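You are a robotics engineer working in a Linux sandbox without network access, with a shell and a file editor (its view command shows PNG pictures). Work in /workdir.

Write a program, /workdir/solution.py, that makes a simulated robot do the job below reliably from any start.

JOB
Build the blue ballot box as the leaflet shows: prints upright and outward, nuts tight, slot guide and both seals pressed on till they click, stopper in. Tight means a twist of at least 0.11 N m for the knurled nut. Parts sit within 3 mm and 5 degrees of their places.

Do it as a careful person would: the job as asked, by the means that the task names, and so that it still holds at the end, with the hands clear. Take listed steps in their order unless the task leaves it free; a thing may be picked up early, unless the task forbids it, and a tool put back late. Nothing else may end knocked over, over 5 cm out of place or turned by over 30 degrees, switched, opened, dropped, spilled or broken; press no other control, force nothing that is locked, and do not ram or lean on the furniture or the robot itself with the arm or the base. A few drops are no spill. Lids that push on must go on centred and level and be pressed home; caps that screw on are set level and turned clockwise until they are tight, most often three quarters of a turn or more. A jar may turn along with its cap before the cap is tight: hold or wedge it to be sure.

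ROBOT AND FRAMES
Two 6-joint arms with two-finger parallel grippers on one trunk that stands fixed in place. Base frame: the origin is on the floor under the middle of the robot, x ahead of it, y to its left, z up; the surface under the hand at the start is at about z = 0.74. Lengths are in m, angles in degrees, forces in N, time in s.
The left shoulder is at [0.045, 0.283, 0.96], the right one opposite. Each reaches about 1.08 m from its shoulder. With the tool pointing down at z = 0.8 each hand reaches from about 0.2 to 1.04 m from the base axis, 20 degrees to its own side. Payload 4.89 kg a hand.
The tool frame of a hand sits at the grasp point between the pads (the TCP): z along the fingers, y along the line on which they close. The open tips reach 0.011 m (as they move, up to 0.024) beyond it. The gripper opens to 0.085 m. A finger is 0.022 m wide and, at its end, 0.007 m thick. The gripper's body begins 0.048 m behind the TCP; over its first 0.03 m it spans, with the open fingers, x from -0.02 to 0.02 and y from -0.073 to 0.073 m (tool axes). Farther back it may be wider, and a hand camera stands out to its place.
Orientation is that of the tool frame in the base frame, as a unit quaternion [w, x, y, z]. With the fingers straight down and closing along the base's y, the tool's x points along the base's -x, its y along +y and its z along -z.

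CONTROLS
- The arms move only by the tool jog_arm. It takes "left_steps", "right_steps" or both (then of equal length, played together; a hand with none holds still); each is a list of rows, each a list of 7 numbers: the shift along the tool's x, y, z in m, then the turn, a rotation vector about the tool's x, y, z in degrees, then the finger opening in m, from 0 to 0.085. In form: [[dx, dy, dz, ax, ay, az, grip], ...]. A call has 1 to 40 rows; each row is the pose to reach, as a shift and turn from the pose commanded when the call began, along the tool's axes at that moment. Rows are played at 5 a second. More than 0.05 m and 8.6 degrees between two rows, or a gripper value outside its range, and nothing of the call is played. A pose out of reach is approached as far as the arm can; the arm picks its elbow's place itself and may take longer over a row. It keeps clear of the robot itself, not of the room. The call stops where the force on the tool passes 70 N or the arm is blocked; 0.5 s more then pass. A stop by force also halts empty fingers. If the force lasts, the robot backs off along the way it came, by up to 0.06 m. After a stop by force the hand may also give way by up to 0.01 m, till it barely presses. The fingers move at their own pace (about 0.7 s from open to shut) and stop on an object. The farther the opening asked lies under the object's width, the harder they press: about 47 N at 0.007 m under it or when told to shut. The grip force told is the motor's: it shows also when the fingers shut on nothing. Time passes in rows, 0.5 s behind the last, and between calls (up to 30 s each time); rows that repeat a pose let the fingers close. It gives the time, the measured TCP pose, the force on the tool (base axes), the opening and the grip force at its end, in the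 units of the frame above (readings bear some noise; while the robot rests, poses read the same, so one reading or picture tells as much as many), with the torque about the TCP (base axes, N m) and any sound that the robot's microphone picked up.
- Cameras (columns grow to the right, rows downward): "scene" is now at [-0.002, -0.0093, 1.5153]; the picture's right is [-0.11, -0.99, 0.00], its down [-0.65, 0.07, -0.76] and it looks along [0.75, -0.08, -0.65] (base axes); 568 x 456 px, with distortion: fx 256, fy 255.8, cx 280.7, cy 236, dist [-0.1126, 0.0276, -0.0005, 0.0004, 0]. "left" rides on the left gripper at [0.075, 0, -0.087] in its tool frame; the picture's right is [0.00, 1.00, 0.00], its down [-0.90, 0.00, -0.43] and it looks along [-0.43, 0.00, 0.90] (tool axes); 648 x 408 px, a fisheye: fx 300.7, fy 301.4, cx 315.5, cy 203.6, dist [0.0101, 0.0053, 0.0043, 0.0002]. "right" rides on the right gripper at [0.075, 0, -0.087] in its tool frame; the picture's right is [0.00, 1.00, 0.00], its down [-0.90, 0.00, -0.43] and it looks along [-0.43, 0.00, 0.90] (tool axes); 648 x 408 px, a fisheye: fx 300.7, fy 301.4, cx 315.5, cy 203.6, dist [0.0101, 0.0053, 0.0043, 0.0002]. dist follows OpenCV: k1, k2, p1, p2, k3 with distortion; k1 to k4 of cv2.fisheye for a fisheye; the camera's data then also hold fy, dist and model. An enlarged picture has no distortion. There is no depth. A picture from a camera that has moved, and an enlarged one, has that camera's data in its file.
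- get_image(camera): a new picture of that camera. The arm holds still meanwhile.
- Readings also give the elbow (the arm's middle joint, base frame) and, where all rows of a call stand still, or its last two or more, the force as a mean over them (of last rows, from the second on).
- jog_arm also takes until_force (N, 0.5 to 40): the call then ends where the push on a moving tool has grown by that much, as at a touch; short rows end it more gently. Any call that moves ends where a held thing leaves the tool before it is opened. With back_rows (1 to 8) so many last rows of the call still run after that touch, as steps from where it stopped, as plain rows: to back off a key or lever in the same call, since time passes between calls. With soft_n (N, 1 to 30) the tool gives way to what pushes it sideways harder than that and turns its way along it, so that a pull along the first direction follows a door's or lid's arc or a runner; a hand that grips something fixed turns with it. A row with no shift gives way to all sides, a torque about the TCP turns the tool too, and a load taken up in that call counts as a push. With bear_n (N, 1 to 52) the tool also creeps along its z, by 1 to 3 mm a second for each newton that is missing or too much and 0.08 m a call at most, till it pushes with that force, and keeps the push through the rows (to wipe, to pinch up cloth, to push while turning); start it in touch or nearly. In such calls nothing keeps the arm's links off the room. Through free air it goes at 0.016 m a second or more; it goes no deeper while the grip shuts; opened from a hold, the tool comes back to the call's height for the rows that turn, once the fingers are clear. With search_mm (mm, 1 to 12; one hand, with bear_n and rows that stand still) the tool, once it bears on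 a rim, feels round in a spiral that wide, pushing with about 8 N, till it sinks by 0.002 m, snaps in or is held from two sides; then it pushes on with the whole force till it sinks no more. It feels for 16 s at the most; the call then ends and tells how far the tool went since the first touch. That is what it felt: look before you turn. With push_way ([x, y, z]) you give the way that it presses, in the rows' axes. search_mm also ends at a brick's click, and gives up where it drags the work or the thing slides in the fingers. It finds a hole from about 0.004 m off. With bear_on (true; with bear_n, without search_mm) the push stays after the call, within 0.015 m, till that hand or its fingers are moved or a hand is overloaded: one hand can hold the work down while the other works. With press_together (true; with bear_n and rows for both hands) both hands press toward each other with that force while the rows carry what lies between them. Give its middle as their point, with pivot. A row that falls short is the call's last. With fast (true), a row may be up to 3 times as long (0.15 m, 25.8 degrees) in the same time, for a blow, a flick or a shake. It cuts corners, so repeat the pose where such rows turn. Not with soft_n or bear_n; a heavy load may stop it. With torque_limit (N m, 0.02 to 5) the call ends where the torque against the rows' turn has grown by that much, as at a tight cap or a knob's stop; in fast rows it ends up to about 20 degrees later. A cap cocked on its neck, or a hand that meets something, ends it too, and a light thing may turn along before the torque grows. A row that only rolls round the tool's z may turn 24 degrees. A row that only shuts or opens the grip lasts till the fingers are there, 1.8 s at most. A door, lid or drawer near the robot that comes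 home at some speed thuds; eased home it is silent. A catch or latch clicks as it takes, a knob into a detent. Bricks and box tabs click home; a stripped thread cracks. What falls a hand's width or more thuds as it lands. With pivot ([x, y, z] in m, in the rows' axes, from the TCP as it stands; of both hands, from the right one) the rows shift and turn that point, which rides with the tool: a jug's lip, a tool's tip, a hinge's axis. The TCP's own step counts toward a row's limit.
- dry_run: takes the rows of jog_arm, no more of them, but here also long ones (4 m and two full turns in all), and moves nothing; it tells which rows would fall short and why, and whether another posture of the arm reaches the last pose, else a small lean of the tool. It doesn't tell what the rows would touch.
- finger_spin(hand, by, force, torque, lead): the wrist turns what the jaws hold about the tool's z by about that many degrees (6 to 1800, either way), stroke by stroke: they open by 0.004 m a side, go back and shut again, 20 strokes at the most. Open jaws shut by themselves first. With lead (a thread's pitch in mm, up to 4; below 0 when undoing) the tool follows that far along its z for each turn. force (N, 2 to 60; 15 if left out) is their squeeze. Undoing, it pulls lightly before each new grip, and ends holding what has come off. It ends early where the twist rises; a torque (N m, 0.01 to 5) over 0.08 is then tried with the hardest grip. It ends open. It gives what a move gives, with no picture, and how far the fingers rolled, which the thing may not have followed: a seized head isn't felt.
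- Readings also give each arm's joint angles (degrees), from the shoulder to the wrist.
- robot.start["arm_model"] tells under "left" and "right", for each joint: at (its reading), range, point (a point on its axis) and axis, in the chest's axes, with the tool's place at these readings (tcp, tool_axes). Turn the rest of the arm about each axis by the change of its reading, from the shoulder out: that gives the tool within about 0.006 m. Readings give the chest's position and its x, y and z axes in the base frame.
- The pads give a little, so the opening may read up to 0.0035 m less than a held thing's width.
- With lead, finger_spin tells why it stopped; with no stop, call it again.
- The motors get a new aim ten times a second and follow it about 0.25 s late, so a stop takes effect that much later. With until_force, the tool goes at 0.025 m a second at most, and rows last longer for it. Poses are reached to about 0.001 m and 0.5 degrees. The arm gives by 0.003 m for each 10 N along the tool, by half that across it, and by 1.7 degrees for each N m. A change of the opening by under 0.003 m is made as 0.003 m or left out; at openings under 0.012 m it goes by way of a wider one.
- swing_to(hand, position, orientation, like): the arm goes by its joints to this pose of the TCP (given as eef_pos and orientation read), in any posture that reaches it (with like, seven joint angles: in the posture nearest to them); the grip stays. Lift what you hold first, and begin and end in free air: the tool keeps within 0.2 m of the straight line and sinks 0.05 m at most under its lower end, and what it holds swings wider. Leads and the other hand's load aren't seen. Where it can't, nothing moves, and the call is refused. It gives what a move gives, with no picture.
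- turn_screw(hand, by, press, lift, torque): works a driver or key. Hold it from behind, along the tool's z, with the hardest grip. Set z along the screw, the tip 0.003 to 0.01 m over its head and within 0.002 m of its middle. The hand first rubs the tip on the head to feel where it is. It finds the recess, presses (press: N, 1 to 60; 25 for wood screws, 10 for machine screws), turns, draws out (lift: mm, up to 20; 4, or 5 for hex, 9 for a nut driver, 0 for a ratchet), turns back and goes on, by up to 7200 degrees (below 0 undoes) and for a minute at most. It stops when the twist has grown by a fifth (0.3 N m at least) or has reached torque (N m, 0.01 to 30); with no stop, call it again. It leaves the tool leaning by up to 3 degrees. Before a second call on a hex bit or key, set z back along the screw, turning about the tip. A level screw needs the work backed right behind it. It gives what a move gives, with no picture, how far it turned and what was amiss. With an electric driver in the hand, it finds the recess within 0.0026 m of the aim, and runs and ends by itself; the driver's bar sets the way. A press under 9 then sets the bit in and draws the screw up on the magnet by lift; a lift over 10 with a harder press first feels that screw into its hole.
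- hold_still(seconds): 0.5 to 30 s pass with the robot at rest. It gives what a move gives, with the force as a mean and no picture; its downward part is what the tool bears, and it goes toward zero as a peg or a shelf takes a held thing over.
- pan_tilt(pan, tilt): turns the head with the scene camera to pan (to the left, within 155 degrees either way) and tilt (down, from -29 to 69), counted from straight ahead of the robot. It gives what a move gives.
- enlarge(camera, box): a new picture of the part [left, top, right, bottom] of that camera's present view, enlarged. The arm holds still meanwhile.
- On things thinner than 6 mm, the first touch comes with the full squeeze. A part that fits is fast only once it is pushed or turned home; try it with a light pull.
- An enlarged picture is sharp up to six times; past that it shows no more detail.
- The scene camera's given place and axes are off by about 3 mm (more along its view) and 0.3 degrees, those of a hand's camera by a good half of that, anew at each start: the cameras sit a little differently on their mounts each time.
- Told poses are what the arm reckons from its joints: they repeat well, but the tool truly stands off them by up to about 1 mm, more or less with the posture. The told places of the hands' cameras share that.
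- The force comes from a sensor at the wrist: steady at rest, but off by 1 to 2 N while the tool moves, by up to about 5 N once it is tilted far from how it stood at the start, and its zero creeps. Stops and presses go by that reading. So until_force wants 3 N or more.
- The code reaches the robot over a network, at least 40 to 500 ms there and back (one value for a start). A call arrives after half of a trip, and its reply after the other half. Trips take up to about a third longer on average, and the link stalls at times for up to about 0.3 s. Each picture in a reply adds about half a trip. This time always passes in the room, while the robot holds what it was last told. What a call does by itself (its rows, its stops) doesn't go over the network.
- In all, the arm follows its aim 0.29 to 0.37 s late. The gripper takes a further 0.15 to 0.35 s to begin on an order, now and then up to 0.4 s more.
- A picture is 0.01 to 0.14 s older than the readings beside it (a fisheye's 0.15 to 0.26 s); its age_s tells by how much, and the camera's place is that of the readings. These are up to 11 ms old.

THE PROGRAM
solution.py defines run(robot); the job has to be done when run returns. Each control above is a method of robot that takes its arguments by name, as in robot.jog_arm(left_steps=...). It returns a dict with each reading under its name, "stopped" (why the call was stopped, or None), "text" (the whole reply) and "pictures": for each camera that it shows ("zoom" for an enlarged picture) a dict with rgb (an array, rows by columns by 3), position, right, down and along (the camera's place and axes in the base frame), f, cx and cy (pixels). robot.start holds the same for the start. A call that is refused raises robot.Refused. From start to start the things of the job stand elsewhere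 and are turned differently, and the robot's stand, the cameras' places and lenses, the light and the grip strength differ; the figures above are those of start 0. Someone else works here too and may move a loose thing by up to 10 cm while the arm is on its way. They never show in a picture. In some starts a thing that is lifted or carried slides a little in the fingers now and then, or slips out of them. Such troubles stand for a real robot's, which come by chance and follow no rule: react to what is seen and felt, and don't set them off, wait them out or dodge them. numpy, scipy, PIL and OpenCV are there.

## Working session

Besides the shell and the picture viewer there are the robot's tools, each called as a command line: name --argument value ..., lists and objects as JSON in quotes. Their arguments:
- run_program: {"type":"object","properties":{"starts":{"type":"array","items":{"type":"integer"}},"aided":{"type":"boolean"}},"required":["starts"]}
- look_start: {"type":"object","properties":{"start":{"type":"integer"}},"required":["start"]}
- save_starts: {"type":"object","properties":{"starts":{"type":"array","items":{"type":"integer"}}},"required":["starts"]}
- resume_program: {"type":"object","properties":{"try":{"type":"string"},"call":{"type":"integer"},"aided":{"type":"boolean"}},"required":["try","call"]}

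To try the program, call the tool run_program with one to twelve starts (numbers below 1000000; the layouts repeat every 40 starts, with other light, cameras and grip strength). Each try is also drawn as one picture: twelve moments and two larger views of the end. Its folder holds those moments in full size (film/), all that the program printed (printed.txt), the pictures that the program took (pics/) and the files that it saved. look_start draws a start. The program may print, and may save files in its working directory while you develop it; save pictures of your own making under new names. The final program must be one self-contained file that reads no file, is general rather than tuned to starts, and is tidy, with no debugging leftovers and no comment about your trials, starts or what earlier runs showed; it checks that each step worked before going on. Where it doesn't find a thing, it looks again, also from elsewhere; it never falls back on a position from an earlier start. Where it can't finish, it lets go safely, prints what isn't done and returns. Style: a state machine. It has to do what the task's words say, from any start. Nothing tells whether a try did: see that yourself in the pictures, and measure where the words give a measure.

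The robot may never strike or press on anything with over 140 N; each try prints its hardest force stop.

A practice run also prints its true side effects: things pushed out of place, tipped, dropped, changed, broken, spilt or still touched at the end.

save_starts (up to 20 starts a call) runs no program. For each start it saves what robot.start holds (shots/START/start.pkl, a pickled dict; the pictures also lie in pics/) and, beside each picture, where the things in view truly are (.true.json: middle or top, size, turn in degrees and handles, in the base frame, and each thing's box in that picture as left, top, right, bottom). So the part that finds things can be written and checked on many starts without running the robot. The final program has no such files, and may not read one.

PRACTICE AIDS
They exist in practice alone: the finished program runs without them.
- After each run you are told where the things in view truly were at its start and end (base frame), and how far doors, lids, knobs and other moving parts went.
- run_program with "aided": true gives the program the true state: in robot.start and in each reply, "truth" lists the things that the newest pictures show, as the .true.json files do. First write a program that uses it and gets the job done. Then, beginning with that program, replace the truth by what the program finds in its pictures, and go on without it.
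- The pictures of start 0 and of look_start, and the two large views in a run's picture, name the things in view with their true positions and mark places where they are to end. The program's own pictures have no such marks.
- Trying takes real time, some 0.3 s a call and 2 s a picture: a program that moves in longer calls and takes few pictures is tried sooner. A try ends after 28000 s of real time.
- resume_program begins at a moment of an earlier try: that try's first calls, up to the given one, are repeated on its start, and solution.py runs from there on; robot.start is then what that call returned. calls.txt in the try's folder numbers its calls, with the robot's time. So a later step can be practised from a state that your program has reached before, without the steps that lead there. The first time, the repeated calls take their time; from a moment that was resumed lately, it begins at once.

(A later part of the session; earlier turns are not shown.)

```bash
cd /workdir && mkdir -p bak/c13 && cp dev/p[0-9]_*.py bak/c13/ && cat dev/p8_skills.py
```

```text
# ---------------------------------------------------------------- looking

SPOTS = [(0.72, 0.22), (0.93, 0.22), (0.93, 0.04), (0.72, 0.04),
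         (0.72, -0.62), (0.93, -0.62), (0.93, -0.38), (0.72, -0.38), (0.72, -0.15), (0.93, -0.15)]
HELD = np.array([1.2 * MM, 0.4 * MM, 1.2 * MM, 0.4, 1.3, 0.4])
IN_PLANE = np.array([1, 0, 1, 0, 1, 0])
PADS = at(z=0.014)
SUSPICIOUS, CONVINCING = 0.15, 0.22


def fit_near(view, shape, pose, spreads, screens):
    """The shape's pose within these spreads, or None; the farther off a pose is, the better it has to fit."""
    best, best_share = refine([view], shape, pose, spreads[0], screens, 4.0)
    for spread, enough, lead in zip(spreads, (0.95, 0.85, 0.6), (0.02, 0.08, 0.08)):
        if best_share < enough:
            seen, share = locate([view], shape, pose, spread, screens)
            if share > best_share + lead:
                best, best_share = seen, share
    return best if best_share > 0.48 else None


class Crew:
    """Both arms at the bench: moving about and looking at things."""

    def __init__(self, robot):
        self.robot = robot
        self.right, self.left = Arm(robot, "right"), Arm(robot, "left")
        self.bench = Bench()

    def other(self, arm):
        return self.left if arm is self.right else self.right

    def obstacles(self, arm, *without, berth=BERTH):
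        other = self.other(arm)
        return np.vstack([self.bench.boxes(arm.load, other.load, *without), other.space(other.pose, berth)])

    def route(self, arm, goal):
        return arm.route(goal, self.obstacles(arm)) or arm.route(goal, self.obstacles(arm, berth=0.0))

    def go(self, arm, goal):
        stops = self.route(arm, goal)
        if not stops:
            raise Trouble(f"the {arm.name} hand has no free way")
        arm.travel(stops)

    def park(self, arm, wide=False):
        goal = at(0.45 - 0.13 * wide, (0.5 + 0.15 * wide) * arm.side, 1.05) @ DOWN
        if apart(arm.pose, goal) > 0.01:
            self.go(arm, goal)

    def view(self, arm, points):
        view, other = arm.view(points), self.other(arm)
        view.screens.append((hand_shape(other.gap), other.pose))
        return view

    def scan(self, spots, yaw=0.0):
        """A view of the table round each of these spots."""
        views = []
        for x, y in spots:
            arm, point = self.left if y > 0 else self.right, np.array([x, y, TABLE])
            self.park(self.other(arm))
            self.go(arm, arm.within_reach(arm.sighting(point, 0.42, yaw * arm.side, 60 * (x - 0.8))))
            if arm.trust < 0.85 and arm.gap > WIDE - 3 * MM:
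                arm.calibrate()
            views.append(self.view(arm, point + np.array([(0.15 * i, 0.17 * j, 0) for i, j in SIGNS])))
        return views

    def search(self, kinds):
        """Looks all over while something of these kinds is missing, the second time from the side."""
        for yaw in (0, -35):
            if set(kinds) & set(self.bench.missing()):
                self.bench.survey(self.scan([(x + 0.001 * yaw, y + 0.002 * yaw) for x, y in SPOTS], yaw))
        for kind in ("base", "top", "rack"):
            if not self.bench.all(kind):
                raise Hopeless(f"no {kind} is to be seen")

    def close_looks(self, corners):
        """Views of the space within these corners from near by, from above and from two sides."""
        middle, screens = corners.mean(0), self.bench.screens()
        arm = self.left if middle[1] > 0 else self.right
        near = 0.17 + 0.7 * np.ptp(corners, axis=0).max()
        self.park(self.other(arm))
        arm.grip, obstacles, options, views = WIDE, self.obstacles(arm), [], []
        for extra, yaw, tilt in itertools.product((0, 0.08), range(-120, 121, 30), (-12, 10, 30)):
            T = arm.sighting(middle, near + extra, yaw, tilt)
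            eye = (T @ arm.mount)[:3, 3]
            cost = 0.3 * arm.strain([T], WIDE, obstacles) + 3 * extra
            if cost < 0.6:
                options.append((T, unit(eye - middle), cost + hidden(middle + 0.4 * (corners - middle), eye, screens).mean() * 2))
        while options and len(views) < 3:
            def worth(option):
                novelty = min((norm(option[1] - unit(view.eye - middle)) for view in views), default=option[1][2] ** 2)
                return novelty - option[2]
            if stops := self.route(arm, options.pop(np.argmax([worth(option) for option in options]))[0]):
                arm.travel(stops)
                views.append(self.view(arm, corners))
        return views

    def inspect(self, kind, pose, hints=()):
        """Finds out from near by how such a thing lies that seems to be about there; gives it, or None."""
        shape = SHAPES[kind]
        views = self.close_looks(apply(pose, shape.corners + np.sign(shape.corners - shape.middle) * 8 * MM))
        pose, weight = self.bench.find_fallen(kind, views, [pose, *hints]) if views else (None, 0.0)
        return self.bench.add(kind, pose) if weight > CONVINCING else None

    def catch_up(self, view):
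        """Measures the small parts in this view anew, since a falling thing may have nudged them."""
        for thing in small_parts(self.bench):
            if view.inside(view.project(apply(thing.pose, thing.shape.corners))).all():
                pose = fit_near(view, thing.shape, thing.pose, [thing.spread(), thing.spread(4)], self.bench.screens(thing))
                thing.pose = thing.pose if pose is None else pose

    def hunt(self, kind, near, hints=()):
        """Finds a part however it lies: round that place first, then all over the table."""
        near = np.maximum(near, [self.bench.edge + 0.08, -1])
        spots = sorted(SPOTS, key=lambda spot: norm(spot - near))
        looks = [(near, yaw) for yaw in (0, -60, 35)] + [(spot, yaw) for yaw in (0, -50) for spot in spots]
        mirages = []
        for spot, yaw in looks:
            self.left.grip = self.right.grip = WIDE
            views = self.scan([spot], yaw)
            self.catch_up(views[0])
            for _ in range(2):
                pose, weight = self.bench.find_fallen(kind, views, hints, mirages)
                if weight < SUSPICIOUS:
                    break
                if thing := self.inspect(kind, pose, [T for T in hints if apart(T, pose) < 0.05]):
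                    return thing
                mirages.append(pose)
        raise Hopeless(f"no {kind} is to be seen")

    def look_again(self, thing):
        """Makes sure of how a part lies."""
        self.bench.things.remove(thing)
        return self.inspect(thing.kind, thing.pose) or self.hunt(thing.kind, thing.pose[:2, 3])

    def back_in_slot(self, panel):
        """Looks whether a lost panel has dropped into a slot of the rack or of the box, and tells if so."""
        for carrier in {carrier for pose, carrier in panel.haunts if pose[2, 3] < TABLE + 0.02 and lean_of(pose) < ASKEW}:
            slots = [pose for pose, each in panel.haunts if each is carrier]
            views = self.close_looks(np.vstack([apply(pose, panel.shape.corners) for pose in slots]))
            if (pose := in_slot(panel.kind, views, slots, self.bench.screens())) is not None:
                return bool(self.bench.add(panel.kind, pose, carrier))
        return False

    def follow(self, carrier):
        """Looks whether a carrier has been moved with all that is on it, and tells if so."""
        return self.bench.find_moved(carrier, self.scan([carrier.pose[:2, 3]])[0])

    def find_again(self, thing):
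        """Finds a thing that wasn't at its place: moved along with its carrier, fallen back, or elsewhere."""
        root = self.bench.root(thing)
        if self.bench.with_riders(root)[1:] and (self.follow(root) or self.bench.with_riders(thing)[1:]):
            return
        self.bench.things.remove(thing)
        if thing.kind in ("base", "rack"):
            return self.search([thing.kind])
        thing.haunts = thing.haunts or self.bench.haunts(thing)
        if thing.kind in PANELS:
            return self.back_in_slot(thing) or self.hunt(thing.kind, thing.pose[:2, 3], [thing.pose])
        found = self.hunt(thing.kind, thing.pose[:2, 3], [pose for pose, _ in thing.haunts])
        for pose, carrier in thing.haunts:
            if apart(pose, found.pose) < 5 * MM and lean_of(found.pose) < ASKEW and not thing.fitted:
                found.carrier = carrier
        self.bench.fence()

    def measure(self, arm, thing):
        """The thing's pose in a new picture; None if it isn't about where it was."""
        view, frame = self.view(arm, apply(thing.pose, thing.shape.corners)), self.bench.with_posts(thing)
        return fit_near(view, joined(frame), thing.pose, [thing.spread(), thing.spread(4)], self.bench.screens(*frame))

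    def update(self, arm, thing):
        """Measures a thing anew, and makes sure that the plan for it still holds."""
        before, pose = thing.pose, self.measure(arm, thing)
        if pose is None:
            raise Trouble(f"the {thing.kind} isn't where it was", thing)
        flat = thing.kind in SUPPORTS and lean_of(before) < 1.5
        self.bench.move(thing, levelled(pose, before[2, 3]) if flat else pose)
        if apart(before, pose) > 8 * MM:
            raise Trouble(f"the {thing.kind} has been moved")

    def look_over(self, thing):
        """Measures the base or the plate on it from above, with the right hand empty."""
        arm = self.right
        self.go(arm, arm.within_reach(arm.sighting(thing.pose[:3, 3] * [1, 1, 0] + UP * (TABLE + 0.12), 0.26, 10, 0)))
        self.update(arm, thing)

    def measure_load(self, arm, view, free=1.0):
        """Finds how the load lies in the fingers; free weights the ways in which it may have shifted."""
        thing, pads = arm.load, arm.pose @ PADS
        slip = IN_PLANE + [0, 0, 0, 2 * (thing.kind == "top"), 0, 0]
        spreads = [HELD * np.maximum(free * (1 + scale * slip), 0.01) for scale in (0, 2, 6)]
        seen = fit_near(view, thing.shape.moved(inv(PADS) @ arm.hold), pads, spreads, self.bench.screens(thing))
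        if seen is None:
            raise Trouble(f"the {thing.kind} can't be made out in the fingers", thing)
        arm.hold = inv(arm.pose) @ seen @ inv(PADS) @ arm.hold
        thing.pose = arm.pose @ arm.hold

    def own_look(self, arm):
        """Measures the load with its hand's camera, which sees a panel only edge on."""
        view = self.view(arm, apply(arm.load.pose, arm.load.shape.corners))
        self.measure_load(arm, view, 1 - IN_PLANE if arm.load.kind in PANELS else 1.0)

    def side_look(self, drop):
        """Measures the right hand's panel against the base with the left camera, from clear of its way down."""
        left, right, base = self.left, self.right, self.bench.one("base")
        panel = right.load
        obstacles = np.vstack([self.obstacles(left), right.space(at(z=-drop) @ right.pose)])
        poses = [left.sighting(panel.pose[:3, 3], distance, yaw, 45) for distance in (0.33, 0.4) for yaw in range(-110, 1, 10)]
        costs = [left.strain([T], left.gap, obstacles) - 30 * clearance(left.links(T), obstacles)
                 - 3 * abs(T[:3, 2] @ panel.pose[:3, 1]) for T in poses]
        if np.isinf(min(costs)):
            raise Trouble("the left hand can't get a look at the panel")
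        self.go(left, poses[np.argmin(costs)])
        view = self.view(left, np.vstack([apply(thing.pose, thing.shape.corners) for thing in (panel, base)]))
        frame = self.bench.with_posts(base)
        seen = fit_near(view, joined(frame), base.pose, [RESTING * [0.5, 0.5, 1.7, 0.7, 0.7, 0.15]], self.bench.screens(*frame))
        if seen is not None:
            view.camera = base.pose @ inv(seen) @ view.camera
        self.measure_load(right, view, IN_PLANE)

    def rod_shift(self, arm, seat):
        """How far the seat's rod stands from where the plate puts it."""
        base = self.bench.one("base")
        shaft = Shape([rod(seat.corner, FLOOR + POST_HIGH + PLATE)])
        view = self.view(arm, apply(base.pose, shaft.corners))
        seen = fit_near(view, shaft, base.pose, [[0.7 * MM, 0.7 * MM, 0.2 * MM, 0.01, 0.01, 0.01]], self.bench.screens(base))
        return np.eye(4) if seen is None else at(*(seen - base.pose)[:2, 3])

    def confirm(self, arm, thing):
        """Sees that a part sits in its place, looking a second time from farther off if need be."""
        for yaw in (None, 20, -30):
            if yaw:
                self.go(arm, arm.within_reach(arm.sighting(apply(thing.pose, thing.shape.middle), 0.26, yaw, 15)))
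            pose = self.measure(arm, thing)
            if pose is not None and apart(pose, thing.pose) < 3 * MM and lean_of(pose) < 4:
                return pose
        raise Trouble(f"the {thing.kind} doesn't sit in its place", thing)


def tick_height(view, panel):
    """How far over the panel's middle the print's red tick shows, which is in its upper half; 0 if it doesn't show."""
    x, z = np.meshgrid(np.arange(-30, 31) * MM, np.arange(5, 105) * MM)
    red = sample(np.float32(tinted(view, "red")[0]), view.project(apply(panel.pose, np.dstack([x, 0 * x, z])))) > 0.5
    return z[red].mean() - panel.shape.middle[2] if red.sum() > 40 else 0.0


# ---------------------------------------------------------------- handling

PROBES = [(0, 0), (1.2, 0), (-1.2, 0), (0, 1.3), (0, -1.3), (1.2, 1.3), (-1.2, -1.3), (1.2, -1.3), (-1.2, 1.3)]
FLIP = site(z=PANEL_HIGH) @ rx(180)
NUT_PITCH, STROKE, TIGHT = 0.8 * MM, 320, 0.16


class Builder(Crew):
    """The hands' skills; each raises Trouble where it finds that it didn't work."""

    def stand_by(self, arm, thing, grip):
        """Brings the open fingers near a thing and measures it from there."""
        arm.fingers(grip.width + grip.spare)
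        self.go(arm, thing.pose @ grip.pose @ at(z=-STAND_OFF))
        self.update(arm, thing)

    def pinch(self, arm, thing, grip):
        """Moves in and shuts the fingers; at the base's low rim their tips go right down to its floor."""
        T = thing.pose @ grip.pose @ at(z=2 * MM * (thing.kind == "base"))
        near = T @ at(z=-0.025)
        arm.play(arm.line(arm.aim, near, 0.015) + arm.line(near, T, 0.005) + [T], until_force=6)
        if apart(arm.pose, T) > 4 * MM:
            raise Trouble(f"the fingers met something on the way to the {thing.kind}", thing)
        arm.fingers(0.0)
        thing.width, thing.source, arm.hold = grip.width, thing.pose, inv(arm.pose) @ thing.pose

    def close_on(self, arm, thing, grip):
        self.pinch(arm, thing, grip)
        if not arm.grips(grip.width):
            raise Trouble(f"the fingers missed the {thing.kind}", thing)
        arm.hold[1, 3] = inv(grip.pose)[1, 3]

    def lift(self, arm, thing, grip):
        self.stand_by(arm, thing, grip)
        self.close_on(arm, thing, grip)
        arm.load, thing.haunts, thing.carrier = thing, self.bench.haunts(thing), None
        arm.shift(at(z=LIFTS[thing.kind]) @ arm.aim, 0.01)

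    def pick(self, arm, things, ways):
< truncated lines 289-328 >
... pose, []

    def move_off(self, thing, avoid):
        """Sets a part on a free spot of the table, upright or as much nearer to that as a hand can; tells if one could."""
        spots, turned_over = free_spots(self.bench, self.right, thing, avoid), lean_of(thing.pose) > 20
        for plan, arm in itertools.product((righting, removal), (self.right, self.left)):
            if choice := spots and plan(arm, thing, spots, self.bench.boxes(thing)):
                self.park(self.other(arm))
                self.lift(arm, thing, choice[0])
                self.set_down(arm, choice[1][-1], blind=plan is removal)
                if turned_over or plan is removal:
                    self.look_again(thing)
                return True
        return False

    def put_aside(self, thing, avoid):
        """Moves a part to a free spot, or else moves what hems it in: another part, or the box."""
        if self.move_off(thing, avoid):
            return
        berth = grown(thing.boxes(), 0.03)
        beside = [each for each in small_parts(self.bench) if each is not thing and clearance(each.boxes(), berth) < 0]
        if not any(self.move_off(each, np.vstack([avoid, berth])) for each in beside):
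            if (goal := place_apart(self.bench, self.right, thing)) is None:
                raise Trouble(f"no hand can get at the {thing.kind}", thing)
            self.slide(self.right, self.bench.one("base"), goal)
        self.look_again(thing)

    def put_away(self, arm, avoid=NOTHING, blind=False):
        """Sets whatever the hand holds on a free spot of the table, or else back where it came from."""
        if thing := arm.load:
            ways = []
            if thing.kind in PANELS:
                ways = placings(thing, free_spots(self.bench, arm, thing, avoid), DOWN @ rx(40) @ arm.hold)
            elif thing.kind != "top":
                attitude = thing.pose if lean_of(thing.pose) > 20 else ry(0)
                ways = placings(thing, free_spots(self.bench, self.right, thing, avoid), attitude)
            way = easiest(arm, ways, self.obstacles(arm))
            self.set_down(arm, way[-1] if way else thing.source, blind)

    def draw_back(self, arm):
        """Frees an empty hand along its fingers, and raises a full one."""
        if arm.load:
            arm.shift(arm.within_reach(at(z=np.clip(1.0 - arm.pose[2, 3], 0.02, 0.13)) @ arm.pose), 0.01)
        elif clearance(arm.body(arm.pose, arm.gap), self.bench.boxes()) < 0.03:
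            self.let_go(arm)

    def tow(self, panel):
        """Drags a fallen panel toward the table's edge with two fingertips pressed on it."""
        small, obstacles = small_parts(self.bench), self.obstacles(self.left, panel)
        way = (towing_way(self.bench, self.left, panel, obstacles, self.bench.boxes(panel))
               or towing_way(self.bench, self.left, panel, obstacles, self.bench.boxes(panel, *small)))
        if not way:
            raise Trouble(f"the {panel.kind} panel is hemmed in", panel)
        lane = np.vstack([panel.shape.boxes(T @ resting(panel.shape, rx(90))) for T in way])
        if thing := next((thing for thing in small if clearance(lane, thing.boxes()) < 3 * MM), None):
            return self.put_aside(thing, np.vstack([lane, FINISHED.boxes(self.bench.one("base").pose)]))
        flat = abs(panel.pose[2, 1]) > 0.995
        gap, high = 0.04 * flat, apply(panel.pose, panel.shape.middle)[2] - TABLE + 2 * MM
        tips = [at(z=high + finger_tip(gap)) @ pointing(yaw) for yaw in range(0, 360, 30)]
        options = [(arm, [T @ tool for T in way[:count]]) for count in (len(way), 12, 6, 3)[not flat:]
                   for arm in (self.left, self.right) for tool in tips]
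        costs = [arm.strain(poses, gap, self.bench.boxes(panel)) - len(poses) for arm, poses in options]
        if np.isinf(min(costs)):
            raise Trouble(f"no hand can get at the {panel.kind} panel", panel)
        arm, poses = options[np.argmin(costs)]
        self.park(self.other(arm), wide=True)
        arm.grip = gap
        self.go(arm, at(z=0.025) @ poses[0])
        arm.sink(np.arange(2, 40, 2) * MM, 4)
        arm.drag(poses, 7)
        arm.shift(at(z=0.05) @ arm.aim)
        panel.pose = at(*(arm.pose - poses[0])[:2, 3]) @ panel.pose
        self.look_again(panel)

    def take_up(self, kind):
        """The left hand takes a panel: a fallen one first, else one from the rack; tells if that stands upright."""
        left = self.left
        for _ in range(8):
            panel = next((panel for panel in self.bench.loose(kind) if not panel.carrier), None)
            if not panel:
                if self.pick(left, self.bench.loose(kind), [[]]):
                    return True
                break
            self.park(self.right, wide=True)
            obstacles = self.obstacles(left, panel)
            if choice := best_grip(left, panel, edge_grips(panel), [[]], obstacles, obstacles):
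                self.stand_by(left, panel, choice[0])
                self.pinch(left, panel, choice[0])
                left.shift(left.within_reach(at(z=0.09) @ left.aim), 0.006)
                left.load, left.hold, panel.haunts = panel, squared(left.hold), []
                left.check_load()
                left.hold = left.hold @ rz(180 * (left.hold[2, 0] < 0))
                left.hold = left.hold @ FLIP if left.hold[2, 2] > 0 else left.hold
                return False
            self.tow(panel)
        raise Trouble(f"the left hand can't get at the {kind} panel")

    def present(self):
        """The left hand holds out its panel, and the right camera measures it; gives the view."""
        left, right = self.left, self.right
        pose = handover_pose(left, right, self.bench.edge, self.bench.boxes(left.load))
        sight = right.sighting(apply(pose, left.load.shape.middle), 0.22, 105 + yaw_of(pose), 45)
        if clearance(right.body(sight, right.gap), left.space(left.pose)) < 0.012:
            self.park(right, wide=True)
            self.go(left, pose @ inv(left.hold))
        self.go(right, sight)
        self.go(left, pose @ inv(left.hold))
        face = self.view(right, apply(left.load.pose, left.load.shape.corners))
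        self.measure_load(left, face)
        tick = tick_height(face, left.load) if left.load.kind == "printed" else MM
        if angle_between(left.load.pose, pose) > 2:
            self.go(left, pose @ inv(left.hold))
        return tick

    def pass_panel(self, kind):
        """The left hand takes a panel and holds it out with its print upright; the right takes it by its top edge."""
        left, right = self.left, self.right
        upright = bool(left.load) or self.take_up(kind)
        panel, grip = left.load, taking_over(kind)
        for _ in range(3):
            tick = self.present()
            if tick > 0 or tick == 0 and upright:
                break
            left.hold, upright = left.hold @ FLIP, tick < 0
        else:
            raise Trouble("the panel's print can't be made out")
        right.grip = 0.02
        self.go(right, panel.pose @ grip.pose @ at(z=-0.04))
        self.measure_load(left, self.view(right, apply(panel.pose, panel.shape.corners)), 2 * (1 - IN_PLANE))
        self.close_on(right, panel, grip)
        right.load, right.hold = panel, right.hold @ rz(180 * (tick == 0))
        self.let_go(left)
        self.go(left, at(0.6, 0.35, 1.05) @ pointing(-90, 40))

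    def align(self, arm, seat):
        """Brings the load over its seat and measures both; gives the pose in which it will sit."""
        host, top = self.bench.one(seat.host), self.bench.one("top")
        poses = seat.poses(self.bench)
        costs = [way_strain(arm, seat.way(T), inv(arm.hold), arm.load.width, self.obstacles(arm)) for T in poses]
        local = inv(host.pose) @ poses[np.argmin(costs)]

        def over():
            return at(z=seat.hover) @ host.pose @ local @ inv(arm.hold)

        arm.load.haunts.append((seat.way(host.pose @ local)[1], None))
        self.go(arm, over())
        if arm.load is not top:
            self.update(arm, top if top.fitted else host)
        for _ in range(3):
            if apart(over(), arm.pose) > 3 * MM or angle_between(over(), arm.pose) > 1.5:
                arm.shift(over())
            self.own_look(arm)
            if seat.kind in PANELS:
                self.side_look(seat.hover)
            if apart(over(), arm.pose) < 4 * MM and angle_between(over(), arm.pose) < 2:
                break
        return (np.eye(4) if seat.corner is None else self.rod_shift(arm, seat)) @ host.pose @ local

    def settle(self, arm, pose):
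        """Moves the load's foot to that pose, making up for how the arm misses its aim."""
        aim = pose @ inv(arm.hold)
        for _ in range(5):
            arm.play(arm.line(arm.aim, aim, 0.005) + [aim])
            miss = (pose - arm.load.pose)[:3, 3]
            if norm(miss[:2]) < 0.55 * MM:
                break
            aim = at(*0.7 * miss) @ aim

    def insert(self, arm, seat, pose):
        """Feels the load into its opening, trying round the aim where it catches, and lowers it till it rests."""
        def height():
            return (arm.load.pose - pose)[2, 3]

        for x, y in PROBES:
            self.settle(arm, pose @ site(x, y, 3) @ at(z=seat.entry))
            arm.sink(np.arange(1, 9 + 0.4 * seat.push) * 0.8 * MM, seat.push)
            if height() < seat.entry - 2.6 * MM:
                break
            arm.shift(at(z=4 * MM) @ arm.aim)
        else:
            raise Trouble(f"the {seat.kind} doesn't find its opening", arm.load if seat.kind in ROUND else None)
        for more in (2, 8, 16):
            near = max(MM, height() - seat.rest - 3 * MM)
            arm.sink([*np.arange(5 * MM, near, 5 * MM), *(near + np.arange(7) * MM)], seat.push + more)
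            if height() < seat.rest + min(4 * MM, 0.3 * (seat.entry - seat.rest)):
                return
        raise Trouble(f"the {seat.kind} sticks on its way down")

    def fetch(self, seat):
        """Gets a part for that seat into the right hand."""
        arm = self.right
        if not self.bench.loose(seat.kind):
            self.hunt(seat.kind, np.array(SPOTS[-2]))
        if seat.kind in PANELS:
            return self.pass_panel(seat.kind)
        self.park(self.left)
        if seat.kind == "top":
            self.look_over(self.bench.one("base"))
        for _ in range(7):
            things = sorted(self.bench.loose(seat.kind), key=lambda thing: norm(thing.pose[:3, 3] - arm.shoulder))
            askew = [thing for thing in things if lean_of(thing.pose) > 20 and thing.kind != "top"]
            if not askew and self.pick(arm, things, [seat.way(T) for T in seat.poses(self.bench)]):
                return
            if seat.kind == "top":
                break
            self.put_aside((askew or things)[0], FINISHED.boxes(self.bench.one("base").pose))
            self.park(self.left)
        raise Trouble(f"the right hand can't get at the {seat.kind}")

    def fit(self, seat):
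        """Sets a part in its seat, unless one has dropped into it, and sees that it sits there."""
        arm = self.right
        thing = next((each for each in self.bench.loose(seat.kind) if seat.holds(self.bench, each)), None)
        if arm.load or not thing:
            if not arm.load:
                self.fetch(seat)
            thing, pose = arm.load, self.align(arm, seat)
            self.insert(arm, seat, pose)
            arm.load, thing.pose, thing.haunts = None, at(z=seat.rest) @ pose, []
            self.let_go(arm)
        seen = self.confirm(arm, thing)
        if seat.kind in ("top", "guide", "nut"):
            thing.pose = levelled(seen, thing.pose[2, 3])
        thing.carrier, thing.fitted, thing.haunts, seat.part = self.bench.one(seat.host), True, [], thing

    def screw_down(self, seat):
        """Runs the nut down its rod in long strokes, then tries that it is tight."""
        arm, nut = self.right, seat.part
        plate, lead = seat.poses(self.bench)[0][2, 3], NUT_PITCH * STROKE / 360

        def round_nut(back=0.0):
            return arm.tool((nut.pose @ GRIPS["nut"][0].pose)[:3, 3] + back * UP, -UP, arm.twist(arm.aim))

        arm.grip = 0.028
        self.go(arm, round_nut(0.035))
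        arm.play(arm.line(arm.aim, round_nut(), 0.005), until_force=6)
        stopped = False
        for _ in range(16):
            arm.grip = 0.028
            arm.roll(arm.twist(arm.aim) - STROKE / 2)
            if (pose := self.measure(arm, nut)) is not None and apart(pose, nut.pose) < 5 * MM:
                nut.pose = levelled(pose, pose[2, 3])
            if stopped and nut.pose[2, 3] < plate + seat.rest / 2:
                break
            if apart(arm.pose, round_nut()) > MM or lean_of(arm.aim @ DOWN) > 0.7:
                arm.shift(round_nut())
            arm.grip = 0.017
            stopped = arm.roll(STROKE, lead, torque_limit=TIGHT + 0.04)
            if arm.gap < arm.grip + 0.6 * MM:
                raise Trouble("the nut isn't between the fingers", nut)
            nut.pose = at(z=0 if stopped else -lead) @ nut.pose
        else:
            raise Trouble("the nut doesn't run down")
        arm.roll(90)
        reply = arm.read(self.robot.finger_spin(hand=arm.name, by=360, lead=NUT_PITCH / MM, torque=TIGHT))
        arm.aim = arm.pose
        self.let_go(arm)
        if "rose to the torque" not in reply["text"]:
            raise Trouble("the nut isn't tight")

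    def press_home(self, seat):
        """Presses on the part's top with the fingertips, harder each time, till it clicks; the stopper has no catch."""
        arm, thing = self.right, seat.part
        arm.grip = 0.013 if thing.kind == "guide" else 0.0
        tips = [T @ at(z=thing.shape.high[2]) @ DOWN @ at(z=-finger_tip(arm.grip)) for T in all_round(seat.symmetry, thing.pose)]
        touch = min(tips, key=lambda T: abs(arm.twist(T) - arm.twist(arm.aim)) + 360 * (abs(arm.twist(T)) > 172))
        arm.fingers(arm.grip)
        self.go(arm, at(z=0.025) @ touch)
        arm.sink([*np.arange(5, 21, 5) * MM, *np.arange(21, 31) * MM], 4)
        proud = (arm.pose - touch)[2, 3]
        if abs(proud) > 5 * MM:
            raise Trouble(f"the fingertips missed the {thing.kind}", thing)
        if proud > 1.8 * MM and thing.kind == "guide":
            thing.pose, thing.fitted, seat.part = at(z=proud) @ thing.pose, False, None
            raise Trouble("the guide hangs over its slot")
        for force in (24, 38, 52):
            if not arm.clicked():
                arm.play([arm.aim] * 10, bear_n=force)
                arm.aim = arm.pose
        way = seat.poses(self.bench)[0][2, 3] - thing.pose[2, 3]
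        home = (arm.pose - touch)[2, 3] < way + 1.5 * MM if thing.kind == "stopper" else arm.clicked()
        arm.shift(at(z=0.05) @ touch)
        if not home:
            raise Trouble(f"the {thing.kind} doesn't go home")
        thing.pose = at(z=way) @ thing.pose
```

```bash
cd /workdir && cat dev/p9_job.py dev/p6_bench.py
```

```text
# ---------------------------------------------------------------- the job

State = enum.Enum("State", "SURVEY MAKE_ROOM POSTS PANELS RACK TOP NUTS SEALS GUIDE STOPPER CHECK RECOVER GIVE_UP END")
FITTING = {State.POSTS: (["post"], State.PANELS), State.PANELS: (PANELS, State.TOP), State.TOP: (["top"], State.NUTS),
           State.NUTS: (["nut"], State.SEALS), State.SEALS: (["seal"], State.GUIDE),
           State.GUIDE: (["guide"], State.STOPPER), State.STOPPER: (["stopper"], State.CHECK)}
PATIENCE, MOST_STEPS = 8, 150


class Job:
    """The state machine: each state does one piece of work and gives the next state."""

    def __init__(self, robot):
        self.robot = robot
        self.builder = Builder(robot)
        self.bench = self.builder.bench
        self.seats = box_seats()
        self.state = self.interrupted = State.SURVEY
        self.trouble, self.setbacks = None, 0

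    def run(self):
        for count in itertools.count():
            if self.state is State.END:
                break
            self.state = self.step() if count < MOST_STEPS else self.give_up()

    def step(self):
        """Does the present state's work; whatever goes wrong in it leads to RECOVER, and in the end to GIVE_UP."""
        handlers = {State.SURVEY: self.survey, State.MAKE_ROOM: self.make_room, State.RACK: self.draw_rack,
                    State.CHECK: self.check, State.RECOVER: self.recover, State.GIVE_UP: self.give_up}
        try:
            return handlers.get(self.state, self.fit_next)()
        except Exception as trouble:
            print(f"{self.state.name}: {trouble}")
            if self.state is not State.RECOVER:
                self.interrupted = self.state
            self.trouble, self.setbacks = trouble, self.setbacks + 1
            return State.GIVE_UP if self.setbacks >= PATIENCE or isinstance(trouble, Hopeless) else State.RECOVER

    def survey(self):
        """Finds the things on the table, and takes a closer look at those that don't stand upright."""
        self.builder.search(COUNTS)
        self.builder.left.table = self.builder.right.table = TABLE_TOP.boxes(at(self.bench.edge, 0, TABLE))
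        for thing in small_parts(self.bench):
            if lean_of(thing.pose) > ASKEW:
                self.builder.look_again(thing)
        return State.MAKE_ROOM

    def make_room(self):
        """Clears small parts away and slides the base to where the right hand reaches all of it."""
        arm, base = self.builder.right, self.bench.one("base")
        goal = base_place(self.bench, arm, self.seats)
        avoid = np.vstack([swept(BASE, base.pose, goal), FINISHED.boxes(goal)])
        if arm.load:
            self.builder.put_away(arm, avoid)
        elif thing := in_the_way(self.bench, arm, goal):
            self.builder.put_aside(thing, avoid)
        elif goal is not base.pose:
            self.builder.slide(arm, base, goal)
        else:
            self.setbacks = 0
            return State.POSTS
        return State.MAKE_ROOM

    def draw_rack(self):
        """Draws the rack a little nearer, by an empty slot, where its other panels are out of reach."""
        left, rack = self.builder.left, self.bench.one("rack")
        if any(panel.fitted for panel in self.bench.all("window")) and not left.load and not self.builder.right.load:
            goal = rack_place(self.bench, left)
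            if goal is not rack.pose:
                self.builder.slide(left, rack, goal)
        return State.PANELS

    def fit_next(self):
        kinds, following = FITTING[self.state]
        seat = next((seat for seat in self.seats if seat.kind in kinds and not seat.done), None)
        if not seat:
            return following
        if not seat.part:
            self.builder.right.heard.clear()
            self.builder.fit(seat)
        if seat.kind == "nut":
            self.builder.screw_down(seat)
        elif seat.kind in ("seal", "guide", "stopper"):
            self.builder.press_home(seat)
        seat.done, self.setbacks = True, 0
        return State.RACK if self.state is State.PANELS else self.state

    def check(self):
        """Takes a last look at the finished box, and takes the hands away."""
        arm = self.builder.right
        self.builder.look_over(self.bench.one("top"))
        for seat in self.seats:
            if seat.kind in ("seal", "stopper"):
                self.builder.confirm(arm, seat.part)
        self.builder.park(arm)
        self.builder.park(self.builder.left)
        print("The ballot box is built.")
        return State.END

    def recover(self):
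        """Draws the hands back, sets down what is better taken anew, and finds again what was missed."""
        missed = getattr(self.trouble, "missed", None)
        right, left = self.builder.right, self.builder.left
        for arm in sorted((left, right), key=lambda arm: bool(arm.load)):
            self.builder.draw_back(arm)
            if arm is left and not left.load:
                self.builder.park(left)
        for arm in (right, left):
            if (load := arm.load) and load.kind not in PANELS:
                if arm is left or load is missed or load.kind == "top" or self.setbacks > 2 or lean_of(load.pose) > 45:
                    self.builder.put_away(arm, FINISHED.boxes(self.bench.one("base").pose), blind=load is missed)
        if self.setbacks % 2 == 0 and not right.load and not left.load:
            for base in self.bench.all("base"):
                self.builder.follow(base)
        if missed in self.bench.things and missed not in (right.load, left.load):
            self.builder.find_again(missed)
        for seat in self.seats:
            if seat.part and seat.part not in self.bench.things:
                seat.part, seat.done = None, False
        return {State.CHECK: State.POSTS, State.PANELS: State.RACK}.get(self.interrupted, self.interrupted)

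    def give_up(self):
        """Sets down what the hands hold, takes them away and tells what is left to do."""
        for arm in (self.builder.right, self.builder.left):
            for action in (self.builder.draw_back, self.builder.put_away, self.builder.park):
                try:
                    action(arm)
                except Exception as trouble:
                    print(trouble)
        left = collections.Counter(seat.kind for seat in self.seats if not seat.done)
        print("Not done:", ", ".join(f"{count} x {kind}" for kind, count in left.items()) or "the last check")
        return State.END


def run(robot):
    Job(robot).run()


# ---------------------------------------------------------------- the things on the table

COUNTS = {"base": 1, "top": 1, "rack": 1, "post": 4, "guide": 1, "stopper": 1, "stand": 1, "seal": 2, "nut": 4}
SUPPORTS = ("base", "top", "holder", "rack")
WORK_DEPTH, BARE_DEPTH = 0.47, 0.39
ASKEW = 7
NOTHING = np.zeros((0, 15))
BACKDROP = Shape([block((0, 300), (0, 1800), (50, 300))])
CLUTTER = Shape([block(250, (0, 500), (0, 68))])
SIDE_WALL = Shape([block((0, 1500), (-1200, -925), (0, 2000))]).boxes(np.eye(4))


class Thing:
    """A part or a stand.

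    While it is carried, source is where it was taken from, and haunts lists the poses and carriers it could fall back to.
    origin is the pose from which the robot has slid it, in its own frame.
    """

    def __init__(self, kind, pose, carrier=None):
        self.kind, self.shape, self.pose, self.carrier = kind, SHAPES[kind], pose, carrier
        self.haunts, self.fitted = [], False
        self.width, self.source, self.origin = 0.0, pose, np.eye(4)

    def boxes(self):
        return self.shape.boxes(self.pose)

    def spread(self, scale=1.0):
        """How far a fit may take it from where it is thought to be."""
        if self.kind in PANELS and self.carrier:
            return RESTING * [0.5 * scale, 0.5 * scale, 1, 2, 1, 0.5 * scale]
        if lean_of(self.pose) > ASKEW or self.kind in PANELS:
            return spread_of(self.kind, self.pose, 2 * scale, 0.7, 2 * scale, 1.5)
        if self.kind == "stopper" and not self.fitted:
            return RESTING * [scale, scale, 3, 6, 12, scale]
        if self.kind in ROUND:
            return RESTING * [scale, scale, scale if self.fitted else 1, 1, 1, 0.01]
        return RESTING * [scale, scale, 1, 1, 1, scale]


def joined(things):
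    """These things as one shape, in the frame of the first."""
    if len(things) == 1:
        return things[0].shape
    parts = [thing.shape.moved(inv(things[0].pose) @ thing.pose) for thing in things]
    return Shape([solid for part in parts for solid in part.solids], [line for part in parts for line in part.lines])


class Bench:
    """What is known of the table and the things on it."""

    def __init__(self):
        self.things = []
        self.edge, self.left_end = MAP_CORNER[0], np.inf
        self.behind = self.beside = NOTHING

    def all(self, kind):
        return [thing for thing in self.things if thing.kind == kind]

    def one(self, kind):
        return self.all(kind)[0]

    def loose(self, kind):
        return [thing for thing in self.all(kind) if not thing.fitted]

    def add(self, kind, pose, carrier=None):
        self.things.append(Thing(kind, pose, carrier))
        return self.things[-1]

    def with_riders(self, thing):
        """The thing and all that it carries."""
        return [thing] + [each for rider in self.things if rider.carrier is thing for each in self.with_riders(rider)]

    def with_posts(self, thing):
        return [thing] + [post for post in self.all("post") if post.fitted and post.carrier is thing]

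    def move(self, thing, pose):
        """Sets a thing's pose; what it carries and what it is fitted to go along."""
        change = pose @ inv(thing.pose)
        while thing.fitted:
            thing = thing.carrier
        for each in self.with_riders(thing):
            each.pose = change @ each.pose

    def boxes(self, *without):
        fences = [SIDE_WALL, self.behind, self.beside]
        return np.vstack(fences + [thing.boxes() for thing in self.things if thing not in without])

    def fence(self):
        """Marks off what stands behind the work, where the top plate may lie farthest back, and to the left of it."""
        back = self.edge + WORK_DEPTH
        for top in self.loose("top"):
            x, y, _ = apply(top.pose, TOP.corners).max(0) + 0.04
            self.behind = np.vstack([BACKDROP.boxes(at(back, y, TABLE)), BACKDROP.boxes(at(max(back, x), -0.9, TABLE))])
        for rack in self.all("rack"):
            self.left_end = rack.pose[1, 3] + 0.17
            self.beside = CLUTTER.boxes(at(self.edge + 0.25, self.left_end, TABLE))

    def within(self, kind, depth, spots):
        """Which spots lie within that depth of the table; for a nut, also short of the print on the left."""
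        x, y = np.transpose(spots)
        return (x > self.edge - 0.01) & (x < self.edge + depth) & ((y < self.left_end) | (kind != "nut"))

    def screens(self, *without):
        return [(thing.shape, thing.pose) for thing in self.things if thing not in without]

    def ground(self, kind, spots):
        """The points over these spots on which such a thing could have landed."""
        spots = spots[self.within(kind, WORK_DEPTH if kind == "top" else BARE_DEPTH, spots)]
        points = np.column_stack([spots, np.full(len(spots), TABLE)])
        for thing in self.things:
            if thing.kind in SUPPORTS:
                slab = thing.boxes()[0]
                over = (np.abs((points - slab[:3]) @ slab[6:12].reshape(2, 3).T) < slab[3:5]).all(1)
                points[over, 2] = np.maximum(points[over, 2], slab[2] + slab[5])
        return points

    def find_fallen(self, kind, views, hints=(), mirages=()):
        """The pose of a thing that isn't known yet and the evidence for it; mirages are poses that have proved wrong."""
        slabs, bodies, tint = [], [(SHAPES[kind], pose) for pose in mirages], TINT_OF.get(kind)
        for thing in self.things:
            solids = thing.shape.solids
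            if thing.kind in SUPPORTS and not tint:
                slabs.append((Shape(solids[:1], thing.shape.lines), thing.pose))
            if not tint or TINT_OF.get(thing.kind) == tint:
                bodies.append((Shape(solids[thing.kind in SUPPORTS:]), thing.pose))
        back = self.edge + BARE_DEPTH if kind in PANELS else np.inf
        masks = [view.unexplained(slabs, bodies, 0.0 if tint else self.edge, back) for view in views]
        if tint:
            masks = [mask & (cv2.blur(np.float32(tinted(view, tint)[0]), (9, 9)) > 0.1) for view, mask in zip(views, masks)]
        return fallen(kind, [view.only(mask) for view, mask in zip(views, masks)], self.ground, hints)

    def haunts(self, thing):
        """Where a thing that is lifted could fall back to: its place, or any free one of the same stand."""
        stand = thing.carrier
        if thing.kind in PANELS and stand:
            sites = [slot @ site(x) for slot in RACK_SLOTS for x in range(-36, 37, 12)]
        elif thing.kind == "post" and stand:
            sites = [site(x, 0, 10) for x in PEGS]
        else:
            return [(thing.pose, stand)]
        others = self.boxes(thing, stand)
        poses = [at(*(stand.pose @ T - thing.pose)[:3, 3]) @ thing.pose for T in sites]
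        return [(pose, stand) for pose in poses if clearance(thing.shape.boxes(pose), others) > 0]

    def root(self, thing):
        return self.root(thing.carrier) if thing.carrier else thing

    def find_moved(self, root, view):
        """Looks for a carrier with all that it carries within 12 cm of its place; tells if it is elsewhere."""
        family = self.with_riders(root)
        shape, spread, screens = joined(family), RESTING * [5, 5, 1, 1, 1, 8], self.screens(*family)
        shifts = [(x, y) for x in range(-120, 121, 40) for y in range(-120, 121, 40) if np.hypot(x, y) < 130]
        pose, share = max((locate([view], shape, site(x, y) @ root.pose, spread, screens, 1) for x, y in shifts),
                          key=lambda fit: fit[1])
        moved = share > 0.45 and (apart(pose, root.pose) > 4 * MM or angle_between(pose, root.pose) > 3)
        if moved:
            self.move(root, pose)
        return moved

    def missing(self):
        return [kind for kind, count in COUNTS.items() if len(self.all(kind)) < count]

    def survey(self, views):
        """Finds in these views what isn't known yet."""
        if not self.things:
            self.edge = table_edge(views)
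        for kind in self.missing():
            for pose, share in find(kind, views, self.screens(), self.edge):
                taken = kind != "stand" and any(apart(pose, thing.pose) < 0.018 for thing in self.things)
                sure = share > (0.42 if kind in ("nut", "rack", "guide", "stopper") else 0.52)
                if sure and not taken and self.within(kind, WORK_DEPTH, pose[:2, 3]) and kind in self.missing():
                    self.add(kind, levelled(pose, TABLE) if kind in ("base", "top", "rack") else pose)
            self.fence()
        for stopper in self.loose("stopper"):
            seated = any(apart(stand.pose, stopper.pose) < 0.012 for stand in self.all("stand"))
            if lean_of(stopper.pose) < 2:
                stopper.pose = levelled(stopper.pose, TABLE + 7 * MM * seated)
        if self.all("rack") and not self.all("window"):
            for slot, kind in zip(RACK_SLOTS, RACK_PANELS):
                pose = self.one("rack").pose @ slot
                self.add(kind, pose @ rz(180 * (pose[1, 0] > 0)), self.one("rack"))
        if len(self.loose("post")) == 4 and not self.all("holder"):
            feet = np.array([post.pose[:3, 3] for post in self.all("post")])
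            way = np.linalg.svd(feet - feet.mean(0))[2][0]
            guess = at(*feet.mean(0)[:2], TABLE) @ rz(np.degrees(np.arctan2(way[1], way[0])))
            holder = self.add("holder", best_fit(views, HOLDER, [(guess, RESTING * [2, 2, 1, 1, 1, 1])], self.screens())[0])
            for post in self.all("post"):
                post.carrier = holder


# ---------------------------------------------------------------- grips and seats

STAND_OFF = 0.07
SPARE, SCANT = 14 * MM, 6 * MM
Grip = collections.namedtuple("Grip", "pose width cost spare", defaults=[SPARE])
HANDOVER_INSET = 55
EITHER_WAY = (0, 10, -10, 20, -20, 30, -30, 40)


def pinches(width, low, high, sites, tilts=(0, 10, 20, 30, 40), cost=0.0):
    """Grips across y at these sites of a part, with the pads covering the heights low to high (mm); the first tilt is best."""
    grips = []
    for tilt in tilts:
        slope, aside = np.radians(abs(tilt)), 0.15 * tilt
        inset = ((high - low) / 2 - (10 - abs(aside)) * np.sin(slope)) / np.cos(slope)
        tool = site(z=(high + low) / 2) @ pointing(0, tilt) @ site(-aside, 0, inset) @ at(z=-finger_tip(width * MM))
        grips += [Grip(T @ tool, width * MM, cost + abs(tilt - tilts[0]) / 30) for T in sites]
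    return grips


def all_round(step, T=np.eye(4)):
    return [T @ rz(turn) for turn in range(0, 360, step)]


RIM_SITES = [T for turn, y in ((0, 78.7), (90, 103.7), (180, 78.7), (270, 103.7)) for x in (-30, 0, 30)
             for T in all_round(180, rz(turn) @ site(x, y))]
GRIPS = {
    "base": pinches(3.9, FLOOR + 1.25, RIM, RIM_SITES, (0, -5, 5, -10, 10)),
    "rack": pinches(20, 12, 29, [T for x in (-40, 40) for T in all_round(180, site(x, -58, 0, 90))], (0, 15, 30)),
    "post": pinches(22, 84, 110, all_round(90)),
    "window": pinches(3, 88, 109, [site(14 - 58)], (40, 50)),
    "printed": pinches(3, 88, 109, [site(14 - 83)], (40, 50, 30, 20)),
    "top": [grip for roll in (0, 12, -12, 24, -24)
            for grip in pinches(9, -15, 15, all_round(180, site(0, 14, 35) @ rx(roll)), (0, 10, 20, 30), abs(roll) / 20)],
    "nut": pinches(19.5, 3.5, 14, all_round(15), EITHER_WAY),
    "seal": pinches(16, 3.5, 15, all_round(15), EITHER_WAY),
    "guide": pinches(28, 9, 19, all_round(180), EITHER_WAY),
    "stopper": pinches(11.6, 14.5, 28, all_round(180), EITHER_WAY),
}
LIFTS = {"base": 0, "rack": 0, "post": 0.045, "window": 0.035, "printed": 0.035, "top": 0.03, "nut": 0.025,
         "seal": 0.025, "guide": 0.025, "stopper": 0.03}


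CROSSWISE = {"post": [(axis, 22, (0, 0, z)) for axis in (0, 1) for z in range(11, 100, 11)],
             "nut": [(1, 19.5, (0, 0, 9)), (2, 14, (0, 0, 7))], "seal": [(1, 16, (0, 0, 8)), (2, 17.1, (0, 0, 8.5))],
             "guide": [(axis, width, (x, 0, z)) for axis, width, z in ((1, 28, 13), (2, 19, 9.5)) for x in (-35, 0, 35)],
             "stopper": [(0, 33.6, (0, 0, 21)), (0, 33.6, (0, 0, 24.5)), (1, 11.6, (0, 0, 21))]}
HALFWAY = {"post": [ry(90), ry(-90), rx(90), rx(-90)], "stopper": [rx(102), rx(-102)]}


def turning_grips(thing, attitude, spin):
    """Grips that stay level and off the ground both as the thing lies and in that attitude; spin turns a round one."""
    ups = np.array([(thing.pose @ rz(spin))[2, :3], attitude[2, :3]])
    grounds = (thing.shape.points @ ups.T).min(0) + [1.4 * MM, 1.4 * MM if lean_of(attitude) < 1 else -2.6 * MM]
    if thing.kind == "stopper":
        ups, grounds = np.vstack([ups, UP]), np.append(grounds, 14.2 * MM)
    grips, shallowest = [], (-6 if thing.kind == "post" else -2.5) * MM
    for (axis, width, spot), way in itertools.product(CROSSWISE[thing.kind], (1, -1)):
        across = way * np.eye(3)[axis]
        if np.abs(ups @ across).max() > 0.45:
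            continue
        flat, frame = unit(np.cross(ups[0], across)), site(*spot)
        frame[:3, :3] = np.stack([flat, across, np.cross(flat, across)], 1)
        for lean, aside in itertools.product(range(-60, 61, 15), (0, -3, 3, -6, 6)):
            T = frame @ ry(lean) @ site(aside)
            steep = -ups @ T[:3, 2]
            tips = apply(T, rectangle(11, width / 2 + 13.5, 0))
            deepest = min(7 * MM, ((tips @ ups.T - grounds) / np.maximum(steep, 0.01)).min())
            for inset, spare in ((deepest, SPARE), (deepest, SCANT), (shallowest, SCANT)):
                if steep.min() > 0.3 and deepest > shallowest:
                    cost = 1.5 - inset / (5 * MM) + abs(aside) / 10 + 3 * ((1 - steep) ** 2).sum() + (spare == SCANT)
                    grips.append(Grip(rz(spin) @ T @ at(z=inset - finger_tip(width * MM)), width * MM, cost, spare))
    return grips


def corner_grips(x, y):
    """Grips on the box, low on the outer edges of its post at that corner."""
    return pinches(22, 25, 45, [site(x, y, 0, turn) @ site(-23) for turn in (180 * (x > 0), -90 * np.sign(y))], (40, 30))


def rough_grips(thing):
    """Grips from above across a part however it lies; it may turn in them."""
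    grips, points = [], apply(thing.pose, thing.shape.points)
    for T in all_round(15, levelled(thing.pose, points[:, 2].min())):
        low, high = np.percentile(apply(inv(T), points) / MM, (0, 100), 0)
        (x, y, _), width = (low + high) / 2, high[1] - low[1]
        if width * MM < 1.2 * np.median(thing.shape.high - thing.shape.low):
            for aside in (0, -6, 6):
                grips += pinches(width, 2.5, high[2], [inv(thing.pose) @ T @ site(x + aside, y)], EITHER_WAY, abs(aside) / 4)
    return grips + [grip._replace(cost=grip.cost + 1, spare=SCANT) for grip in grips]


def edge_grips(panel):
    """Grips on a fallen panel's ends and corners; a hand that is steeper than the panel hooks one finger under it."""
    half, grips = panel.shape.high[0] / MM, []
    sites = [site(-half, 0, z) @ ry(90) for z in np.linspace(12, PANEL_HIGH - 12, 5)]
    sites += [site(4 - half, 0, z) @ ry(slant) for z, slant in ((4, 45), (PANEL_HIGH - 4, 135))]
    for end, place, hook, depth in itertools.product(all_round(180), sites, range(-60, 61, 15), (18, 11)):
        slope = np.radians(abs(hook))
        T = end @ place @ site(z=depth / 2) @ rx(hook) @ site(z=depth / 2 * np.cos(slope)) @ at(z=-finger_tip(3 * MM))
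        if lean_of(panel.pose @ T @ DOWN) < 66:
            cost = (hook / 25) ** 2 + (18 - depth) / 5
            grips += [Grip(each, 3 * MM, cost, (depth * np.sin(slope) + 7) * MM) for each in all_round(180, T)]
    return grips


def squared(hold):
    """A panel's pose in the fingers once they have pressed it into their own plane."""
    tips = at(z=finger_tip(3 * MM))
    hold = tips @ rx(-np.degrees(np.arctan(hold[2, 1] / hold[1, 1]))) @ inv(tips) @ hold
    return at(y=-hold[1, 3]) @ hold


def taking_over(kind):
    """The right hand's grip on a panel, near enough to one end for its camera to see that edge."""
    return pinches(3, 88, 109, [site(SHAPES[kind].high[0] / MM - HANDOVER_INSET, turn=180)], (0,))[0]


def approach(T):
    """The poses that a hand passes when it comes to T along its fingers."""
    return [T @ at(z=-d) for d in (0, 0.02, 0.045, STAND_OFF)]


def lifting(kind, T):
    """The poses that a hand passes when it grips such a part at T and lifts it."""
    return approach(T) + [at(z=LIFTS[kind]) @ T]


class Seat:
    """Where a part belongs on its host, and how far above that it enters and first comes to rest (mm)."""

    def __init__(self, kind, host, pose, symmetry, entry, rest=0.0, corner=None):
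        self.kind, self.host, self.pose, self.symmetry, self.corner = kind, host, pose, symmetry, corner
        self.entry, self.rest = entry * MM, rest * MM
        self.hover = self.entry + (12 if corner is None else 22) * MM
        self.push = {"post": 8, "nut": 10, "seal": 12, "stopper": 16}.get(kind, 4)
        self.part = None
        self.done = False

    def poses(self, bench):
        return all_round(self.symmetry, bench.one(self.host).pose @ self.pose)

    def way(self, pose):
        """The part's poses from over the seat down into it."""
        return [at(z=self.hover) @ pose, at(z=self.rest) @ pose]

    def holds(self, bench, thing):
        """Whether the thing is taken to rest in this seat."""
        return any(norm((thing.pose - T)[:2, 3]) < 3 * MM and -1.5 * MM < (thing.pose - T)[2, 3] < self.rest + 1.8 * MM
                   and (lean_of(thing.pose) if self.kind in ROUND else angle_between(thing.pose, T)) < ASKEW
                   for T in self.poses(bench))


def box_seats():
    deck = FLOOR + POST_HIGH
    over = deck + PLATE
    rods = [(k, *CORNERS[k], ROD_TIPS[k]) for k in (0, 2, 1, 3)]
    seats = [Seat("post", "base", site(x, y, FLOOR), 90, tip - FLOOR) for k, x, y, tip in rods]
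    seats += [Seat("window", "base", rz(turn) @ site(0, -90, FLOOR), 180, POST_HIGH) for turn in (90, 270)]
    seats += [Seat("printed", "base", rz(turn) @ site(0, -65, FLOOR), 360, POST_HIGH) for turn in (0, 180)]
    seats += [Seat("top", "base", site(z=deck), 180, max(ROD_TIPS) - deck)]
    seats += [Seat("nut", "base", site(x, y, over), 45, tip - over, 5, k) for k, x, y, tip in rods]
    seats += [Seat("seal", "base", site(x, y, tip - 9.2), 45, 9.2, 1.1, k) for k, x, y, tip in rods[:2]]
    seats += [Seat("guide", "top", site(0, SLOT_Y, PLATE - 7), 180, 7, 1.2)]
    return seats + [Seat("stopper", "guide", site(z=9), 180, 10, 2)]
```

```bash
cd /workdir && export OMP_NUM_THREADS=1 && python3 dev/lv.py 043_start4027:1 043_start4027:2 043_start4027:3 043_start4027:4 043_start4027:5 043_start4027:6 2>&1 | tail -5
```

```text
(no output)
```

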